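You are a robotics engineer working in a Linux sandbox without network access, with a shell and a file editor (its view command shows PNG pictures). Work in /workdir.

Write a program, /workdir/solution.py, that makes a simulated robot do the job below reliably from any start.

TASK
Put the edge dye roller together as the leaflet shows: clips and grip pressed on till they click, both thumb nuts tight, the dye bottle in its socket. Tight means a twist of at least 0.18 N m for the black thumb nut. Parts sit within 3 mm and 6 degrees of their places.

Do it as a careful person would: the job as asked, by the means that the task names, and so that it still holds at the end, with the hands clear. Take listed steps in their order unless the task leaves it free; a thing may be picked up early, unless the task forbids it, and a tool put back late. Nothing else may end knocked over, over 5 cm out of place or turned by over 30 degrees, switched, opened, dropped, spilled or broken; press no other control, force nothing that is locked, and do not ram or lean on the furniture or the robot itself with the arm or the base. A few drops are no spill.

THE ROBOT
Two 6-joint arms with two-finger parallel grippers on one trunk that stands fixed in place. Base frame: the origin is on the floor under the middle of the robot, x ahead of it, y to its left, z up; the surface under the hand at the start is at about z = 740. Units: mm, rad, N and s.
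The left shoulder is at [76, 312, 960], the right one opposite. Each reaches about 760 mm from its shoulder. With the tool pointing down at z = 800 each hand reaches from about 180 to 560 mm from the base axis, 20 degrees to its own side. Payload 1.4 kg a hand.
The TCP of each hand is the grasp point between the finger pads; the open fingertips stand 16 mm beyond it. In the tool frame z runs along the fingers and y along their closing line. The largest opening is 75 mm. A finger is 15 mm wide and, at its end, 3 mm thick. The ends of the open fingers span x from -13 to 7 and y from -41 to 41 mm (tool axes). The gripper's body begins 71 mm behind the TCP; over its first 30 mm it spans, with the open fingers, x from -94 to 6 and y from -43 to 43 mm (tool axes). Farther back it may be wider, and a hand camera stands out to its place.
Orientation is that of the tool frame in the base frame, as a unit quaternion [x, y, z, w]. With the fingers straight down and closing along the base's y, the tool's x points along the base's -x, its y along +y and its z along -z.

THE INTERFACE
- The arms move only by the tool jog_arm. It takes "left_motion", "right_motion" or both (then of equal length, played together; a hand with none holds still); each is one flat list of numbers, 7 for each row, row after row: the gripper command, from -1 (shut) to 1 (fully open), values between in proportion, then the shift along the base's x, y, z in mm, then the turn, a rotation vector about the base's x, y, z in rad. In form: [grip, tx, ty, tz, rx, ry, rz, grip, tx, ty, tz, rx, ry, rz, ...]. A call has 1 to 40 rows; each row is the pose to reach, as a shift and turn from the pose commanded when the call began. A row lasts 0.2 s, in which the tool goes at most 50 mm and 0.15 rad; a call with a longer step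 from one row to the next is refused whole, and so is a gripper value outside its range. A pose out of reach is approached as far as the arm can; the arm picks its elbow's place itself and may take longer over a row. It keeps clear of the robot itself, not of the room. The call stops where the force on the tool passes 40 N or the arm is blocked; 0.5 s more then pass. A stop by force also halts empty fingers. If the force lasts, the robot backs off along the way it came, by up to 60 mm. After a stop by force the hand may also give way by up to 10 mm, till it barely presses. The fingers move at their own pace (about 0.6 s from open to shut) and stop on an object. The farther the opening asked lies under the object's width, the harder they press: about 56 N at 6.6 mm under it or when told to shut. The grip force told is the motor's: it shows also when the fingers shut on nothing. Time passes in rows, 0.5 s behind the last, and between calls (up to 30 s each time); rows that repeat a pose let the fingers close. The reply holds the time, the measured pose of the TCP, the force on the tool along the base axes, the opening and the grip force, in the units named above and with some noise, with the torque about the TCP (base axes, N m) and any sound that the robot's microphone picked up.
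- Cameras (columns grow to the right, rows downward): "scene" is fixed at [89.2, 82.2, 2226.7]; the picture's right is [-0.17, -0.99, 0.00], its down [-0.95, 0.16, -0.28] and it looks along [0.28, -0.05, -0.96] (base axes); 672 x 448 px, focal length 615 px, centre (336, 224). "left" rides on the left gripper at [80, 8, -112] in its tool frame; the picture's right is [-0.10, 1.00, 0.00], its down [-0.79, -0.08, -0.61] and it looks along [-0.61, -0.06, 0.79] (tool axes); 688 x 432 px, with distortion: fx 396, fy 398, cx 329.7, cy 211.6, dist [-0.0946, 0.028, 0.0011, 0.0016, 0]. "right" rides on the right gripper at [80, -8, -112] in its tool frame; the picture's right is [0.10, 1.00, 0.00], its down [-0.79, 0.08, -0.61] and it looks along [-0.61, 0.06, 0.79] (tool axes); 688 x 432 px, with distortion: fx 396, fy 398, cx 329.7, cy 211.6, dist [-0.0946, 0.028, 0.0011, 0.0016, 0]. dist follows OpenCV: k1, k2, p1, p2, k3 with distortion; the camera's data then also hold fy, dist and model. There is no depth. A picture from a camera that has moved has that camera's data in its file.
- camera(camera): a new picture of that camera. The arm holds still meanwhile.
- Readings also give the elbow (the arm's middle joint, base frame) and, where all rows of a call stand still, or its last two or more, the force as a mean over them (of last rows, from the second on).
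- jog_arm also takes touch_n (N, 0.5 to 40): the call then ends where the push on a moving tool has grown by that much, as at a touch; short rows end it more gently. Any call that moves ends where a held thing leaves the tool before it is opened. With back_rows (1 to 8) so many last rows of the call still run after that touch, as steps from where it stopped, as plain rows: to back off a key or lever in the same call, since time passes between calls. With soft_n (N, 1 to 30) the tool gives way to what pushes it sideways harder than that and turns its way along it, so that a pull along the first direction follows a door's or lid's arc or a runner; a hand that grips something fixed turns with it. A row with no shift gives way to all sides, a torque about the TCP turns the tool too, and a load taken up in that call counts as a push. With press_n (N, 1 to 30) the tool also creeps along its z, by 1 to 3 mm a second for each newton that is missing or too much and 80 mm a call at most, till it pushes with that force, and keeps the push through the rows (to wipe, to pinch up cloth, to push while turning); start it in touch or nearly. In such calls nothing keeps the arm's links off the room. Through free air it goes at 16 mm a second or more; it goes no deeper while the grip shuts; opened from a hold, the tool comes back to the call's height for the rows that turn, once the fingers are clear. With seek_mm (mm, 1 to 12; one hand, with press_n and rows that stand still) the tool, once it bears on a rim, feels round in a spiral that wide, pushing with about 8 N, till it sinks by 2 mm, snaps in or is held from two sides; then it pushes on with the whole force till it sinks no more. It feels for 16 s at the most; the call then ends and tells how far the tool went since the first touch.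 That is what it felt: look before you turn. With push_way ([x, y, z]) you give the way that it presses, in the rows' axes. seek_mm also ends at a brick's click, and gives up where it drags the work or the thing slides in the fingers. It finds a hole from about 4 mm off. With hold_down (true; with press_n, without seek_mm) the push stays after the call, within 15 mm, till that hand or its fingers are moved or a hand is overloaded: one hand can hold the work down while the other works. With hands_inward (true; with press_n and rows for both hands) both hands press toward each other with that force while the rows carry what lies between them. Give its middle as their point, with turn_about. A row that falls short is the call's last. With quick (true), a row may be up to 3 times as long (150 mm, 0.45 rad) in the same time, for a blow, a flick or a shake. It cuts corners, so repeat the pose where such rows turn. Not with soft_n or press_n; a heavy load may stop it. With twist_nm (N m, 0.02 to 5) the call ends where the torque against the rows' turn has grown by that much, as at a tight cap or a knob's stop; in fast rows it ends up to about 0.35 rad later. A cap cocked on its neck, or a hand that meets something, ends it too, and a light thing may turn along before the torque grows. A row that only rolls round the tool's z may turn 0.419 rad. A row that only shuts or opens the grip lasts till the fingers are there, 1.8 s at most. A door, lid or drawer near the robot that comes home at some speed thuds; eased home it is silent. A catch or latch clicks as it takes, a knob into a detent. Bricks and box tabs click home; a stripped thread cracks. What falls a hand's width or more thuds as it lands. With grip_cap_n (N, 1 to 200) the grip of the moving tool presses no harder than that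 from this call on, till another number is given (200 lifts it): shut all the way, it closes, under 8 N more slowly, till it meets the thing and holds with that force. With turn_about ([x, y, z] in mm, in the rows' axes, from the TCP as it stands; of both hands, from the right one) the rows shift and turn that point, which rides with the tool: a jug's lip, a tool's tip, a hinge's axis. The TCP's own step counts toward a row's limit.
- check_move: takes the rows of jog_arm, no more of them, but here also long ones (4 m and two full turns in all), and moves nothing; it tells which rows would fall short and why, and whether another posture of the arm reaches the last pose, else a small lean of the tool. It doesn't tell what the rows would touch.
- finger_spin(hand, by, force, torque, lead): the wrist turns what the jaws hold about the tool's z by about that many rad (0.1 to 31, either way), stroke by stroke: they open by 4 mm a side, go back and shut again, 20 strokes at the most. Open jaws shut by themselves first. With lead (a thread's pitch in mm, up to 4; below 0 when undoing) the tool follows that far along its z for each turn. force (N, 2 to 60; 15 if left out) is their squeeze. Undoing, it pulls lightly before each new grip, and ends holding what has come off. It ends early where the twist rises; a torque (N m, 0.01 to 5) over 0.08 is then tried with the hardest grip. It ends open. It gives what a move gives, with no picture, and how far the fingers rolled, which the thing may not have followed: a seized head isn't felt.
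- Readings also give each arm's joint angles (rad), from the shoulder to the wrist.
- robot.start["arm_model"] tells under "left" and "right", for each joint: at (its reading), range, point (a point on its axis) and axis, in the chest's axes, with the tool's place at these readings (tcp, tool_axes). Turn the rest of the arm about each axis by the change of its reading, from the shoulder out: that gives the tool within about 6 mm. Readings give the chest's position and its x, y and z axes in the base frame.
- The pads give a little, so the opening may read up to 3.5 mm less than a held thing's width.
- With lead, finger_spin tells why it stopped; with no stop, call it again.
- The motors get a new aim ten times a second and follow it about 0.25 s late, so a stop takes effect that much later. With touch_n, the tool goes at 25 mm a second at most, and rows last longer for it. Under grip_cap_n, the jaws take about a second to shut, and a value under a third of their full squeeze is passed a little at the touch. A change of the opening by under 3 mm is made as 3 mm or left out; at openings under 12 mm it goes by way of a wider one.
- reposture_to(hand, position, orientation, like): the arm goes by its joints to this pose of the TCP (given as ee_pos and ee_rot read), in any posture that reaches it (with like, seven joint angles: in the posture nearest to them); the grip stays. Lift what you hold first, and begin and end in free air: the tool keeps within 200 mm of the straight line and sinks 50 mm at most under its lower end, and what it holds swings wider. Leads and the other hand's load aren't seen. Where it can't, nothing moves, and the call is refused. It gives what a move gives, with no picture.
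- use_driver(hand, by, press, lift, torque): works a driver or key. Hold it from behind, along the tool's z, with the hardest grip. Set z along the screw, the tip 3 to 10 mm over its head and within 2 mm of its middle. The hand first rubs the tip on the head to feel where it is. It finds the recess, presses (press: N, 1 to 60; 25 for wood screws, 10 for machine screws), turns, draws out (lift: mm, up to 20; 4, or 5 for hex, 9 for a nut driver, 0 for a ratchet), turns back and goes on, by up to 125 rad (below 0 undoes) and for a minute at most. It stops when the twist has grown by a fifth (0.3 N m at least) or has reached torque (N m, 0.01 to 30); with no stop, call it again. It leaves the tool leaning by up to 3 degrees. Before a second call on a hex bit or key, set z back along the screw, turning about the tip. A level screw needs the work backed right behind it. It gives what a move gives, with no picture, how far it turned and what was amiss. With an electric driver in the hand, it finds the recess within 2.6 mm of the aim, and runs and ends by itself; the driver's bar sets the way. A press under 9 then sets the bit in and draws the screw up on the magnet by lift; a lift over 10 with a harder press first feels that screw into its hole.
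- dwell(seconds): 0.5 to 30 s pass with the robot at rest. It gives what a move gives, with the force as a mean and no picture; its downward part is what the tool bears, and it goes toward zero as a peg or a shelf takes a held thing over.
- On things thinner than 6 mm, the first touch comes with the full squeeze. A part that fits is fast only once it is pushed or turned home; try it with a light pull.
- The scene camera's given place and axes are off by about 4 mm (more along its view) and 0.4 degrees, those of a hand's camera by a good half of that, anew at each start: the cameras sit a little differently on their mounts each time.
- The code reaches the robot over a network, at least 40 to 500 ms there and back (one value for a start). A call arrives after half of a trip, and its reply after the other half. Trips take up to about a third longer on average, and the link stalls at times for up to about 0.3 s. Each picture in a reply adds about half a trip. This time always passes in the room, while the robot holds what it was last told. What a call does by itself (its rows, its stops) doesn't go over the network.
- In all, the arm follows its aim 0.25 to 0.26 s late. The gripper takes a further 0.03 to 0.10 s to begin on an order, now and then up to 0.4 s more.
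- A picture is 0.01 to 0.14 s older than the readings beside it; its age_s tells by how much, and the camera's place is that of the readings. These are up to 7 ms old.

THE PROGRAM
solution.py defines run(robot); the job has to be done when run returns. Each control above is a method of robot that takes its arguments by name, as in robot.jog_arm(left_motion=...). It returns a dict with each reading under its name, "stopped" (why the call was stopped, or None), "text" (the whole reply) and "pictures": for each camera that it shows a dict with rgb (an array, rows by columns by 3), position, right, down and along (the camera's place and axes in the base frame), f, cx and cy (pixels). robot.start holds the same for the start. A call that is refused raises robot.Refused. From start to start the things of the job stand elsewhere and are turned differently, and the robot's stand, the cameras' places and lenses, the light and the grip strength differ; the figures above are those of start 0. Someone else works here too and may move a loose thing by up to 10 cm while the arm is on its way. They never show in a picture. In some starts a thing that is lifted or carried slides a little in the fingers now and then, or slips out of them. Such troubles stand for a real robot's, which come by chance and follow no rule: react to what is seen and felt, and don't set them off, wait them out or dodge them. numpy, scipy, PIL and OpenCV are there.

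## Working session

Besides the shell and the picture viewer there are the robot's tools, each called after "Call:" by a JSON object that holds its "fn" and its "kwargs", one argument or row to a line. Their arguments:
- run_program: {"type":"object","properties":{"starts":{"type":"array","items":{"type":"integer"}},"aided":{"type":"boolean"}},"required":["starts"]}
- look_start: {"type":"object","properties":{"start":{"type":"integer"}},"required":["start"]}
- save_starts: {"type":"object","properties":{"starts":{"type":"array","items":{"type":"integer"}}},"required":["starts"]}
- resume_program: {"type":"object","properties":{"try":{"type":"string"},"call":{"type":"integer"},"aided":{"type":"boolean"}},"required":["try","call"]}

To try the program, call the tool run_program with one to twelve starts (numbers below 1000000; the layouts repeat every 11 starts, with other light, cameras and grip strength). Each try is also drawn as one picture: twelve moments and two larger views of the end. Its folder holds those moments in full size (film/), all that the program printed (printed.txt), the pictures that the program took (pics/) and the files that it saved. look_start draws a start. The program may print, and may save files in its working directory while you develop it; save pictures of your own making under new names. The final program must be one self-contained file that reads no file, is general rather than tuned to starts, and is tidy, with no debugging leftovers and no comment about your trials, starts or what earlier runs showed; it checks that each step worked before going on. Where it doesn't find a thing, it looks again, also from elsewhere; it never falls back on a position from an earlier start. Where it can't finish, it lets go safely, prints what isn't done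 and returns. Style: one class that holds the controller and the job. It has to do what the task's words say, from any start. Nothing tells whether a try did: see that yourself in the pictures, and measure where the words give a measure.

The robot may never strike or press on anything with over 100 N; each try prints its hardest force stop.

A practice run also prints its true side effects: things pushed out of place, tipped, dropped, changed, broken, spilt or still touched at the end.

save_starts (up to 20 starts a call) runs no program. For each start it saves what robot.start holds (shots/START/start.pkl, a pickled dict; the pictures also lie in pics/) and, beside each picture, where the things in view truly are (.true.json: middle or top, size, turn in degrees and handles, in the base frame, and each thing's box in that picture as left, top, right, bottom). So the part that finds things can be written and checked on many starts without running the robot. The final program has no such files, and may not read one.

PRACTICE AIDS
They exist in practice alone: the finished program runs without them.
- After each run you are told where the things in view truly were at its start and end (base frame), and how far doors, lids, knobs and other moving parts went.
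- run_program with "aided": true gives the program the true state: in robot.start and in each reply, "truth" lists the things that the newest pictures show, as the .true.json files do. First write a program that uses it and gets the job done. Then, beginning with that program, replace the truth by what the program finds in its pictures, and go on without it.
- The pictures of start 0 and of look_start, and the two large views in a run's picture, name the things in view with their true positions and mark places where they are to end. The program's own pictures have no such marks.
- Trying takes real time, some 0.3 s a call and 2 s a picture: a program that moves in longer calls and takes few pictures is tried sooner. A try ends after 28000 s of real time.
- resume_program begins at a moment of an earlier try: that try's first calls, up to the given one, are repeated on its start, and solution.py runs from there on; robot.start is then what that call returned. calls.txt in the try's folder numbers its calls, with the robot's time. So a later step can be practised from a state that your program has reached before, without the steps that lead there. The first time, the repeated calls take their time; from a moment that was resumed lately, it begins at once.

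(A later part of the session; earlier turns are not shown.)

Call:
{"fn": "run_program", "kwargs": {
  "starts": [0,1,2,3,4,5,6,7,8,9,10]
}}

```text
start 0: the program ran to its end; ended at 2227 s after 1127 calls; force stops 0; side effects: none; picture: runs/014_start0/film.png
truly, at the start (base frame, mm): dye trough middle [550.0, 440.0, 759.0], turned 3.0 degrees; small dye bottle middle [471.0, 356.0, 797.0], turned 77.0 degrees; bearing cheek middle [480.0, 293.0, 772.0], turned -100.0 degrees; bearing cheek middle [470.0, 233.0, 772.0], turned -100.0 degrees; black wiper bar middle [562.0, 238.0, 761.0], turned -100.0 degrees; brass roller middle [497.0, -286.0, 781.0], turned -180.0 degrees; steel work plate middle [547.0, -423.0, 763.0], turned -90.0 degrees; blue guide fence middle [548.0, -497.0, 771.0], turned -90.0 degrees; red bearing clip middle [428.0, 35.0, 747.0], turned 153.0 degrees; red bearing clip middle [653.0, 175.0, 747.0], turned -17.0 degrees; black turning grip middle [586.0, -241.0, 765.0], turned -90.0 degrees; black thumb nut middle [352.0, -235.0, 752.0], turned -77.0 degrees; black thumb nut middle [682.0, -122.0, 752.0], turned -34.0 degrees; roller parts board middle [505.0, 263.0, 750.0], turned -100.0 degrees; roller rest middle [547.0, -372.0, 762.0], turned -90.0 degrees
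truly, at the end (base frame, mm): dye trough middle [534.0, -51.0, 766.0], turned -90.0 degrees; small dye bottle middle [472.0, 356.0, 797.0], turned 77.0 degrees; bearing cheek middle [533.0, -87.0, 775.0], turned -90.0 degrees; bearing cheek middle [533.0, -14.0, 775.0], turned -90.0 degrees; black wiper bar middle [559.0, -52.0, 794.0], turned -90.0 degrees; brass roller middle [525.0, -60.0, 788.0], turned -179.0 degrees; steel work plate middle [533.0, -39.0, 811.0], turned -90.0 degrees; blue guide fence middle [534.0, -23.0, 823.0], turned -90.0 degrees; red bearing clip middle [525.0, -14.0, 800.0], turned -90.0 degrees; red bearing clip middle [525.0, -87.0, 800.0], turned 90.0 degrees; black turning grip middle [526.0, -111.0, 788.0], turned 177.0 degrees; black thumb nut middle [463.0, -22.0, 830.0], turned -125.0 degrees; black thumb nut middle [682.0, -122.0, 752.0], turned -34.0 degrees
While trying to fit the trough: the trough is not where it was.
While trying to fit the clip: the clip is not where it was.
While trying to fit the grip: the grip is not where it was.
While trying to fit the nut: the nut is not where it was.
While trying to tighten the nut: the nut does not get tight.
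While trying to tighten the nut: the nut does not get tight.
While trying to tighten the nut: the nut does not get tight.
While trying to tighten the nut: the nut does not get tight.
While trying to tighten the nut: the nut does not get tight.
While trying to tighten the nut: the nut does not get tight.
While trying to tighten the nut: the nut does not get tight.
While trying to tighten the nut: the nut does not get tight.
Could not tighten the nut. Not done: nut, bottle.

start 1: the program ran to its end; ended at 819 s after 347 calls; force stops 0; side effects: none; picture: runs/014_start1/film.png
truly, at the start (base frame, mm): dye trough middle [259.0, 140.0, 754.0], turned -148.0 degrees; small dye bottle middle [390.0, -31.0, 756.0], turned -178.0 degrees; bearing cheek middle [548.0, 149.0, 772.0], turned -105.0 degrees; bearing cheek middle [533.0, 91.0, 772.0], turned -105.0 degrees; black wiper bar middle [625.0, 87.0, 761.0], turned -105.0 degrees; brass roller middle [427.0, -437.0, 781.0], turned 166.0 degrees; steel work plate middle [442.0, -582.0, 763.0], turned -104.0 degrees; blue guide fence middle [425.0, -654.0, 771.0], turned -104.0 degrees; red bearing clip middle [446.0, -318.0, 747.0], turned 143.0 degrees; red bearing clip middle [655.0, 43.0, 747.0], turned 115.0 degrees; black turning grip middle [524.0, -415.0, 765.0], turned -104.0 degrees; black thumb nut middle [344.0, -206.0, 752.0], turned -35.0 degrees; black thumb nut middle [667.0, -337.0, 752.0], turned -46.0 degrees; roller rest middle [454.0, -533.0, 762.0], turned -104.0 degrees
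truly, at the end (base frame, mm): dye trough middle [484.0, -199.0, 766.0], turned 91.0 degrees; small dye bottle middle [390.0, -31.0, 756.0], turned -178.0 degrees; bearing cheek middle [365.0, 132.0, 763.0], turned -30.0 degrees; bearing cheek middle [483.0, -163.0, 775.0], turned -90.0 degrees; black wiper bar middle [625.0, 87.0, 761.0], turned -105.0 degrees; brass roller middle [427.0, -437.0, 781.0], turned 166.0 degrees; steel work plate middle [442.0, -582.0, 763.0], turned -104.0 degrees; blue guide fence middle [425.0, -654.0, 771.0], turned -104.0 degrees; red bearing clip middle [446.0, -318.0, 747.0], turned 143.0 degrees; red bearing clip middle [655.0, 43.0, 747.0], turned 115.0 degrees; black turning grip middle [524.0, -415.0, 765.0], turned -104.0 degrees; black thumb nut middle [344.0, -206.0, 752.0], turned -35.0 degrees; black thumb nut middle [667.0, -337.0, 752.0], turned -46.0 degrees; roller rest middle [454.0, -533.0, 762.0], turned -104.0 degrees
While trying to find the cheek: no cheek can be found.
While trying to find the cheek: no cheek can be found.
While trying to find the cheek: no cheek can be found.
Could not find the cheek. Not done: cheek, roller, wiper, clip, grip, plate, fence, nut, bottle.

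start 2: the program ran to its end; ended at 158 s after 48 calls; force stops 0; side effects: none; picture: runs/014_start2/film.png
truly, at the start (base frame, mm): dye trough middle [398.0, 382.0, 763.0], turned 158.0 degrees; small dye bottle middle [503.0, 533.0, 756.0], turned 19.0 degrees; bearing cheek middle [473.0, 322.0, 772.0], turned -71.0 degrees; bearing cheek middle [492.0, 265.0, 772.0], turned -71.0 degrees; black wiper bar middle [571.0, 313.0, 761.0], turned -71.0 degrees; brass roller middle [534.0, -246.0, 781.0], turned 158.0 degrees; steel work plate middle [529.0, -392.0, 763.0], turned -112.0 degrees; blue guide fence middle [501.0, -461.0, 771.0], turned -112.0 degrees; red bearing clip middle [660.0, -21.0, 747.0], turned 33.0 degrees; red bearing clip middle [526.0, -1.0, 759.0], turned 98.0 degrees; black turning grip middle [634.0, -238.0, 765.0], turned -112.0 degrees; black thumb nut middle [362.0, -116.0, 752.0], turned -31.0 degrees; black thumb nut middle [364.0, -20.0, 752.0], turned 111.0 degrees; roller parts board middle [510.0, 308.0, 750.0], turned -71.0 degrees; roller rest middle [548.0, -344.0, 762.0], turned -112.0 degrees
truly, at the end (base frame, mm): dye trough middle [398.0, 382.0, 763.0], turned 158.0 degrees; small dye bottle middle [503.0, 533.0, 756.0], turned 19.0 degrees; bearing cheek middle [473.0, 322.0, 772.0], turned -71.0 degrees; bearing cheek middle [492.0, 265.0, 772.0], turned -71.0 degrees; black wiper bar middle [571.0, 313.0, 761.0], turned -71.0 degrees; brass roller middle [534.0, -246.0, 781.0], turned 158.0 degrees; steel work plate middle [529.0, -392.0, 763.0], turned -112.0 degrees; blue guide fence middle [501.0, -461.0, 771.0], turned -112.0 degrees; red bearing clip middle [660.0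, -21.0, 747.0], turned 33.0 degrees; red bearing clip middle [526.0, -1.0, 759.0], turned 98.0 degrees; black turning grip middle [634.0, -238.0, 765.0], turned -112.0 degrees; black thumb nut middle [362.0, -116.0, 752.0], turned -31.0 degrees; black thumb nut middle [364.0, -20.0, 752.0], turned 111.0 degrees
While trying to take the clip off the base: the clip cannot be reached.
While trying to take the clip off the base: the clip cannot be reached.
While trying to take the clip off the base: the clip cannot be reached.
While trying to take the clip off the base: the clip cannot be reached.
While trying to take the clip off the base: the clip cannot be reached.
While trying to take the clip off the base: the clip cannot be reached.
While trying to take the clip off the base: the clip cannot be reached.
While trying to take the clip off the base: the clip cannot be reached.
Could not take the clip off the base. Not done: trough, cheek, roller, wiper, clip, grip, plate, fence, nut, bottle.

start 3: the program ran to its end; ended at 989 s after 565 calls; force stops 0; side effects: none; picture: runs/014_start3/film.png
truly, at the start (base frame, mm): dye trough middle [500.0, 471.0, 754.0], turned -37.0 degrees; small dye bottle middle [734.0, 278.0, 789.0], turned -108.0 degrees; bearing cheek middle [529.0, 266.0, 772.0], turned -92.0 degrees; bearing cheek middle [527.0, 206.0, 772.0], turned -92.0 degrees; black wiper bar middle [617.0, 222.0, 761.0], turned -92.0 degrees; brass roller middle [417.0, -236.0, 781.0], turned 171.0 degrees; steel work plate middle [444.0, -379.0, 763.0], turned -99.0 degrees; blue guide fence middle [432.0, -452.0, 771.0], turned -99.0 degrees; red bearing clip middle [662.0, 180.0, 747.0], turned -27.0 degrees; red bearing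 clip middle [428.0, 284.0, 747.0], turned 176.0 degrees; black turning grip middle [512.0, -205.0, 765.0], turned -99.0 degrees; black thumb nut middle [585.0, -581.0, 752.0], turned -7.0 degrees; black thumb nut middle [703.0, -226.0, 752.0], turned -65.0 degrees; roller rest middle [452.0, -328.0, 762.0], turned -99.0 degrees
truly, at the end (base frame, mm): dye trough middle [533.0, -49.0, 766.0], turned -90.0 degrees; small dye bottle middle [734.0, 278.0, 789.0], turned -108.0 degrees; bearing cheek middle [533.0, -87.0, 775.0], turned -90.0 degrees; bearing cheek middle [533.0, -14.0, 775.0], turned -90.0 degrees; black wiper bar middle [559.0, -50.0, 794.0], turned -89.0 degrees; brass roller middle [525.0, -58.0, 788.0], turned -179.0 degrees; steel work plate middle [444.0, -379.0, 763.0], turned -99.0 degrees; blue guide fence middle [432.0, -452.0, 771.0], turned -99.0 degrees; red bearing clip middle [525.0, -87.0, 800.0], turned -89.0 degrees; red bearing clip middle [525.0, -14.0, 800.0], turned 89.0 degrees; black turning grip middle [526.0, -109.0, 788.0], turned -180.0 degrees; black thumb nut middle [585.0, -581.0, 752.0], turned -7.0 degrees; black thumb nut middle [703.0, -226.0, 752.0], turned -65.0 degrees
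While trying to centre the roller: the roller is not in the middle.
While trying to centre the roller: the roller is not where it was.
While trying to centre the roller: the roller is not where it was.
While trying to centre the roller: the roller is not where it was.
While trying to centre the roller: the roller is not in the middle.
While trying to centre the roller: the roller is not where it was.
While trying to centre the roller: the roller is not where it was.
While trying to centre the roller: the roller is not where it was.
Could not centre the roller. Not done: roller, plate, fence, nut, bottle.

start 4: the program ran to its end; ended at 1974 s after 913 calls; force stops 0; side effects: none; picture: runs/014_start4/film.png
truly, at the start (base frame, mm): dye trough middle [701.0, 373.0, 754.0], turned -147.0 degrees; small dye bottle middle [656.0, 231.0, 789.0], turned 147.0 degrees; bearing cheek middle [467.0, 266.0, 772.0], turned -94.0 degrees; bearing cheek middle [463.0, 206.0, 772.0], turned -94.0 degrees; black wiper bar middle [554.0, 220.0, 761.0], turned -94.0 degrees; brass roller middle [380.0, -271.0, 781.0], turned 173.0 degrees; steel work plate middle [413.0, -413.0, 763.0], turned -97.0 degrees; blue guide fence middle [404.0, -487.0, 771.0], turned -97.0 degrees; red bearing clip middle [576.0, 418.0, 747.0], turned -70.0 degrees; red bearing clip middle [406.0, 68.0, 747.0], turned 77.0 degrees; black turning grip middle [474.0, -237.0, 765.0], turned -97.0 degrees; black thumb nut middle [379.0, -62.0, 752.0], turned 152.0 degrees; black thumb nut middle [404.0, -159.0, 752.0], turned -92.0 degrees; roller rest middle [419.0, -362.0, 762.0], turned -97.0 degrees; roller parts board middle [495.0, 239.0, 750.0], turned -94.0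 degrees
truly, at the end (base frame, mm): dye trough middle [533.0, -50.0, 766.0], turned 90.0 degrees; small dye bottle middle [563.0, 28.0, 801.0], turned 102.0 degrees; bearing cheek middle [533.0, -87.0, 775.0], turned -90.0 degrees; bearing cheek middle [533.0, -13.0, 775.0], turned -90.0 degrees; black wiper bar middle [558.0, -50.0, 794.0], turned -90.0 degrees; brass roller middle [525.0, -59.0, 788.0], turned 179.0 degrees; steel work plate middle [534.0, -38.0, 811.0], turned -90.0 degrees; blue guide fence middle [533.0, -23.0, 823.0], turned -90.0 degrees; red bearing clip middle [525.0, -87.0, 800.0], turned 91.0 degrees; red bearing clip middle [525.0, -13.0, 800.0], turned 87.0 degrees; black turning grip middle [524.0, -109.0, 788.0], turned 160.0 degrees; black thumb nut middle [603.0, -22.0, 830.0], turned 86.0 degrees; black thumb nut middle [463.0, -22.0, 830.0], turned 51.0 degrees
While trying to fit the trough: the trough is not where it was.
While trying to tighten the nut: the nut does not get tight.
While trying to tighten the nut: the nut does not get tight.

start 5: the program ran to its end; ended at 1770 s after 944 calls; force stops 0; side effects: none; picture: runs/014_start5/film.png
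truly, at the start (base frame, mm): dye trough middle [546.0, 399.0, 763.0], turned -47.0 degrees; small dye bottle middle [756.0, 382.0, 789.0], turned -171.0 degrees; bearing cheek middle [503.0, 292.0, 772.0], turned -91.0 degrees; bearing cheek middle [502.0, 232.0, 772.0], turned -91.0 degrees; black wiper bar middle [592.0, 251.0, 761.0], turned -91.0 degrees; brass roller middle [505.0, -296.0, 781.0], turned 159.0 degrees; steel work plate middle [502.0, -442.0, 763.0], turned -111.0 degrees; blue guide fence middle [475.0, -511.0, 771.0], turned -111.0 degrees; red bearing clip middle [407.0, 247.0, 747.0], turned 120.0 degrees; red bearing clip middle [669.0, -50.0, 747.0], turned 153.0 degrees; black turning grip middle [605.0, -287.0, 765.0], turned -111.0 degrees; black thumb nut middle [662.0, 104.0, 752.0], turned -11.0 degrees; black thumb nut middle [387.0, -67.0, 752.0], turned 148.0 degrees; roller rest middle [520.0, -394.0, 762.0], turned -111.0 degrees; roller parts board middle [533.0, 267.0, 750.0], turned -91.0 degrees
truly, at the end (base frame, mm): dye trough middle [533.0, -49.0, 766.0], turned -90.0 degrees; small dye bottle middle [756.0, 382.0, 789.0], turned -171.0 degrees; bearing cheek middle [533.0, -86.0, 775.0], turned -90.0 degrees; bearing cheek middle [532.0, -13.0, 775.0], turned -90.0 degrees; black wiper bar middle [559.0, -49.0, 794.0], turned -90.0 degrees; brass roller middle [524.0, -60.0, 788.0], turned -180.0 degrees; steel work plate middle [502.0, -442.0, 763.0], turned -111.0 degrees; blue guide fence middle [475.0, -511.0, 771.0], turned -111.0 degrees; red bearing clip middle [524.0, -13.0, 800.0], turned 90.0 degrees; red bearing clip middle [525.0, -86.0, 800.0], turned 90.0 degrees; black turning grip middle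 [524.0, -110.0, 788.0], turned 180.0 degrees; black thumb nut middle [662.0, 104.0, 752.0], turned -11.0 degrees; black thumb nut middle [387.0, -67.0, 752.0], turned 148.0 degrees
While trying to fit the cheek: the cheek has slipped out.
While trying to centre the roller: the roller is not in the middle.
While trying to centre the roller: the roller is not in the middle.
While trying to centre the roller: the roller is not in the middle.
While trying to centre the roller: the roller is not in the middle.
While trying to centre the roller: the roller is not in the middle.
While trying to centre the roller: the roller is not in the middle.
While trying to centre the roller: the roller is not in the middle.
While trying to centre the roller: the roller is not in the middle.
Could not centre the roller. Not done: roller, plate, fence, nut, bottle.

start 6: the program ran to its end; ended at 1425 s after 868 calls; force stops 0; side effects: none; picture: runs/014_start6/film.png
truly, at the start (base frame, mm): dye trough middle [652.0, 233.0, 754.0], turned -86.0 degrees; small dye bottle middle [470.0, 131.0, 768.0], turned 14.0 degrees; bearing cheek middle [398.0, 354.0, 772.0], turned -80.0 degrees; bearing cheek middle [409.0, 295.0, 772.0], turned -80.0 degrees; black wiper bar middle [494.0, 330.0, 761.0], turned -80.0 degrees; brass roller middle [416.0, -182.0, 781.0], turned 152.0 degrees; steel work plate middle [396.0, -326.0, 763.0], turned -118.0 degrees; blue guide fence middle [361.0, -392.0, 771.0], turned -118.0 degrees; red bearing clip middle [426.0, 52.0, 747.0], turned -35.0 degrees; red bearing clip middle [424.0, 232.0, 756.0], turned 30.0 degrees; black turning grip middle [516.0, -184.0, 765.0], turned -118.0 degrees; black thumb nut middle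 [682.0, 114.0, 752.0], turned -48.0 degrees; black thumb nut middle [654.0, -62.0, 752.0], turned -104.0 degrees; roller parts board middle [432.0, 334.0, 750.0], turned -80.0 degrees; roller rest middle [419.0, -281.0, 762.0], turned -118.0 degrees
truly, at the end (base frame, mm): dye trough middle [534.0, 49.0, 766.0], turned -90.0 degrees; small dye bottle middle [307.0, 89.0, 756.0], turned 0.0 degrees; bearing cheek middle [533.0, 13.0, 775.0], turned -90.0 degrees; bearing cheek middle [533.0, 86.0, 775.0], turned -90.0 degrees; black wiper bar middle [559.0, 50.0, 794.0], turned -89.0 degrees; brass roller middle [525.0, 41.0, 788.0], turned -179.0 degrees; steel work plate middle [395.0, -326.0, 763.0], turned -118.0 degrees; blue guide fence middle [361.0, -392.0, 771.0], turned -118.0 degrees; red bearing clip middle [525.0, 13.0, 800.0], turned -89.0 degrees; red bearing clip middle [525.0, 86.0, 800.0], turned 90.0 degrees; black turning grip middle [526.0, -9.0, 788.0], turned 119.0 degrees; black thumb nut middle [682.0, 114.0, 752.0], turned -48.0 degrees; black thumb nut middle [654.0, -62.0, 752.0], turned -104.0 degrees
While trying to fit the trough: the trough lies badly in the fingers.
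While trying to centre the roller: the roller is not in the middle.
While trying to centre the roller: the roller is not in the middle.
While trying to centre the roller: the roller is not in the middle.
While trying to centre the roller: the roller is not in the middle.
While trying to centre the roller: the roller is not in the middle.
While trying to centre the roller: the roller is not in the middle.
While trying to centre the roller: the roller is not in the middle.
While trying to centre the roller: the roller is not in the middle.
Could not centre the roller. Not done: roller, plate, fence, nut, bottle.

start 7: the program ran to its end; ended at 2211 s after 1013 calls; force stops 0; side effects: none; picture: runs/014_start7/film.png
truly, at the start (base frame, mm): dye trough middle [440.0, 486.0, 763.0], turned -166.0 degrees; small dye bottle middle [707.0, 416.0, 789.0], turned -98.0 degrees; bearing cheek middle [489.0, 373.0, 772.0], turned -92.0 degrees; bearing cheek middle [486.0, 313.0, 772.0], turned -92.0 degrees; black wiper bar middle [577.0, 329.0, 761.0], turned -92.0 degrees; brass roller middle [430.0, -175.0, 781.0], turned -176.0 degrees; steel work plate middle [489.0, -308.0, 763.0], turned -86.0 degrees; blue guide fence middle [494.0, -383.0, 771.0], turned -86.0 degrees; red bearing clip middle [503.0, 173.0, 747.0], turned -104.0 degrees; red bearing clip middle [630.0, 168.0, 747.0], turned 48.0 degrees; black turning grip middle [517.0, -124.0, 765.0], turned -86.0 degrees; black thumb nut middle [530.0, -494.0, 752.0], turned -33.0 degrees; black thumb nut middle [735.0, -214.0, 752.0], turned 127.0 degrees; roller rest middle [485.0, -258.0, 762.0], turned -86.0 degrees; roller parts board middle [518.0, 347.0, 750.0], turned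 -92.0 degrees
truly, at the end (base frame, mm): dye trough middle [583.0, 51.0, 766.0], turned 90.0 degrees; small dye bottle middle [614.0, 128.0, 801.0], turned -146.0 degrees; bearing cheek middle [583.0, 86.0, 775.0], turned -90.0 degrees; bearing cheek middle [583.0, 13.0, 775.0], turned -90.0 degrees; black wiper bar middle [609.0, 48.0, 794.0], turned -90.0 degrees; brass roller middle [575.0, 42.0, 788.0], turned -179.0 degrees; steel work plate middle [584.0, 61.0, 811.0], turned -90.0 degrees; blue guide fence middle [584.0, 77.0, 823.0], turned -90.0 degrees; red bearing clip middle [575.0, 86.0, 800.0], turned -90.0 degrees; red bearing clip middle [575.0, 13.0, 800.0], turned 90.0 degrees; black turning grip middle [575.0, -9.0, 788.0], turned 1.0 degrees; black thumb nut middle [513.0, 78.0, 830.0], turned 28.0 degrees; black thumb nut middle [653.0, 78.0, 830.0], turned -151.0 degrees
While trying to centre the roller: the roller is not in the middle.
While trying to centre the roller: the roller is not in the middle.
While trying to tighten the nut: the nut does not get tight.
While trying to tighten the nut: the nut does not get tight.

start 8: the program ran to its end; ended at 1253 s after 710 calls; force stops 0; side effects: none; picture: runs/014_start8/film.png
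truly, at the start (base frame, mm): dye trough middle [364.0, 333.0, 763.0], turned 103.0 degrees; small dye bottle middle [673.0, 212.0, 789.0], turned 105.0 degrees; bearing cheek middle [447.0, 252.0, 772.0], turned -75.0 degrees; bearing cheek middle [463.0, 194.0, 772.0], turned -75.0 degrees; black wiper bar middle [544.0, 237.0, 761.0], turned -75.0 degrees; brass roller middle [409.0, -231.0, 781.0], turned 167.0 degrees; steel work plate middle [425.0, -376.0, 763.0], turned -103.0 degrees; blue guide fence middle [407.0, -448.0, 771.0], turned -103.0 degrees; red bearing clip middle [418.0, 8.0, 747.0], turned -54.0 degrees; red bearing clip middle [552.0, 435.0, 747.0], turned 111.0 degrees; black turning grip middle [506.0, -208.0, 765.0], turned -103.0 degrees; black thumb nut middle [650.0, -57.0, 752.0], turned 107.0 degrees; black thumb nut middle [616.0, -237.0, 752.0], turned -159.0 degrees; roller rest middle [437.0, -326.0, 762.0], turned -103.0 degrees; roller parts board middle [482.0, 236.0, 750.0], turned -75.0 degrees
truly, at the end (base frame, mm): dye trough middle [533.0, -51.0, 766.0], turned -90.0 degrees; small dye bottle middle [673.0, 212.0, 789.0], turned 105.0 degrees; bearing cheek middle [533.0, -87.0, 775.0], turned -90.0 degrees; bearing cheek middle [533.0, -13.0, 775.0], turned -90.0 degrees; black wiper bar middle [559.0, -51.0, 794.0], turned -89.0 degrees; brass roller middle [525.0, -59.0, 788.0], turned -179.0 degrees; steel work plate middle [425.0, -376.0, 763.0], turned -103.0 degrees; blue guide fence middle [407.0, -448.0, 771.0], turned -103.0 degrees; red bearing clip middle [525.0, -87.0, 800.0], turned -89.0 degrees; red bearing clip middle [525.0, -13.0, 800.0], turned 90.0 degrees; black turning grip middle [526.0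, -110.0, 788.0], turned 180.0 degrees; black thumb nut middle [650.0, -57.0, 752.0], turned 107.0 degrees; black thumb nut middle [616.0, -237.0, 752.0], turned -159.0 degrees
While trying to centre the roller: the roller is not where it was.
While trying to centre the roller: the roller is not where it was.
While trying to centre the roller: the roller is not in the middle.
While trying to centre the roller: the roller is not in the middle.
While trying to centre the roller: the roller is not in the middle.
While trying to centre the roller: the roller is not in the middle.
While trying to centre the roller: the roller is not in the middle.
While trying to centre the roller: the roller is not where it was.
Could not centre the roller. Not done: roller, plate, fence, nut, bottle.

start 9: the program ran to its end; ended at 1523 s after 781 calls; force stops 0; side effects: none; picture: runs/014_start9/film.png
truly, at the start (base frame, mm): dye trough middle [348.0, 356.0, 754.0], turned 119.0 degrees; small dye bottle middle [547.0, 551.0, 789.0], turned -63.0 degrees; bearing cheek middle [508.0, 375.0, 772.0], turned -90.0 degrees; bearing cheek middle [508.0, 315.0, 772.0], turned -90.0 degrees; black wiper bar middle [598.0, 335.0, 761.0], turned -90.0 degrees; brass roller middle [435.0, -165.0, 781.0], turned -179.0 degrees; steel work plate middle [488.0, -300.0, 763.0], turned -89.0 degrees; blue guide fence middle [489.0, -375.0, 771.0], turned -89.0 degrees; red bearing clip middle [432.0, 280.0, 747.0], turned 169.0 degrees; red bearing clip middle [667.0, 241.0, 747.0], turned -138.0 degrees; black turning grip middle [524.0, -118.0, 765.0], turned -89.0 degrees; black thumb nut middle [351.0, -14.0, 752.0], turned 19.0 degrees; black thumb nut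 middle [690.0, -75.0, 752.0], turned -8.0 degrees; roller rest middle [487.0, -249.0, 762.0], turned -89.0 degrees; roller parts board middle [538.0, 350.0, 750.0], turned -90.0 degrees
truly, at the end (base frame, mm): dye trough middle [532.0, 51.0, 766.0], turned 90.0 degrees; small dye bottle middle [547.0, 551.0, 789.0], turned -63.0 degrees; bearing cheek middle [533.0, 13.0, 775.0], turned -90.0 degrees; bearing cheek middle [533.0, 86.0, 775.0], turned -90.0 degrees; black wiper bar middle [559.0, 49.0, 794.0], turned -89.0 degrees; brass roller middle [525.0, 42.0, 788.0], turned -180.0 degrees; steel work plate middle [488.0, -300.0, 763.0], turned -89.0 degrees; blue guide fence middle [490.0, -375.0, 771.0], turned -89.0 degrees; red bearing clip middle [525.0, 86.0, 800.0], turned -91.0 degrees; red bearing clip middle [525.0, 13.0, 800.0], turned -90.0 degrees; black turning grip middle [525.0, -9.0, 788.0], turned 6.0 degrees; black thumb nut middle [351.0, -14.0, 752.0], turned 19.0 degrees; black thumb nut middle [690.0, -75.0, 752.0], turned -8.0 degrees
While trying to centre the roller: the roller is not in the middle.
While trying to centre the roller: the roller is not in the middle.
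While trying to centre the roller: the roller is not in the middle.
While trying to centre the roller: the roller is not in the middle.
While trying to centre the roller: the roller is not in the middle.
While trying to centre the roller: the roller is not in the middle.
While trying to centre the roller: the roller is not in the middle.
While trying to centre the roller: the roller is not in the middle.
Could not centre the roller. Not done: roller, plate, fence, nut, bottle.

start 10: the program ran to its end; ended at 1851 s after 894 calls; force stops 0; side effects: none; picture: runs/014_start10/film.png
truly, at the start (base frame, mm): dye trough middle [670.0, 349.0, 754.0], turned -100.0 degrees; small dye bottle middle [319.0, 294.0, 789.0], turned -51.0 degrees; bearing cheek middle [463.0, 554.0, 772.0], turned -86.0 degrees; bearing cheek middle [466.0, 495.0, 772.0], turned -86.0 degrees; black wiper bar middle [555.0, 520.0, 761.0], turned -86.0 degrees; brass roller middle [530.0, -15.0, 781.0], turned 157.0 degrees; steel work plate middle [522.0, -161.0, 763.0], turned -113.0 degrees; blue guide fence middle [493.0, -229.0, 771.0], turned -113.0 degrees; red bearing clip middle [384.0, 602.0, 747.0], turned 66.0 degrees; red bearing clip middle [423.0, 368.0, 748.0], turned 51.0 degrees; black turning grip middle [630.0, -9.0, 765.0], turned -113.0 degrees; black thumb nut middle [661.0, -49.0, 761.0], turned 64.0 degrees; black thumb nut middle [591.0, 104.0, 752.0], turned 33.0 degrees; roller rest middle [542.0, -114.0, 762.0], turned -113.0 degrees; roller parts board middle [494.0, 531.0, 750.0], turned -86.0 degrees
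truly, at the end (base frame, mm): dye trough middle [484.0, 201.0, 766.0], turned -90.0 degrees; small dye bottle middle [514.0, 278.0, 801.0], turned 115.0 degrees; bearing cheek middle [483.0, 236.0, 775.0], turned -90.0 degrees; bearing cheek middle [483.0, 163.0, 775.0], turned -90.0 degrees; black wiper bar middle [508.0, 200.0, 794.0], turned -90.0 degrees; brass roller middle [474.0, 192.0, 788.0], turned 180.0 degrees; steel work plate middle [484.0, 210.0, 811.0], turned -90.0 degrees; blue guide fence middle [484.0, 226.0, 823.0], turned -90.0 degrees; red bearing clip middle [475.0, 236.0, 800.0], turned 90.0 degrees; red bearing clip middle [475.0, 163.0, 800.0], turned 90.0 degrees; black turning grip middle [474.0, 141.0, 788.0], turned 15.0 degrees; black thumb nut middle [553.0, 228.0, 830.0], turned 59.0 degrees; black thumb nut middle [413.0, 228.0, 830.0], turned -48.0 degrees; roller parts board middle [494.0, 531.0, 750.0], turned -86.0 degrees
While trying to find the trough: no trough can be found.
While trying to tighten the nut: the nut does not get tight.
While trying to tighten the nut: the nut does not get tight.
While trying to tighten the nut: the nut does not get tight.
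```

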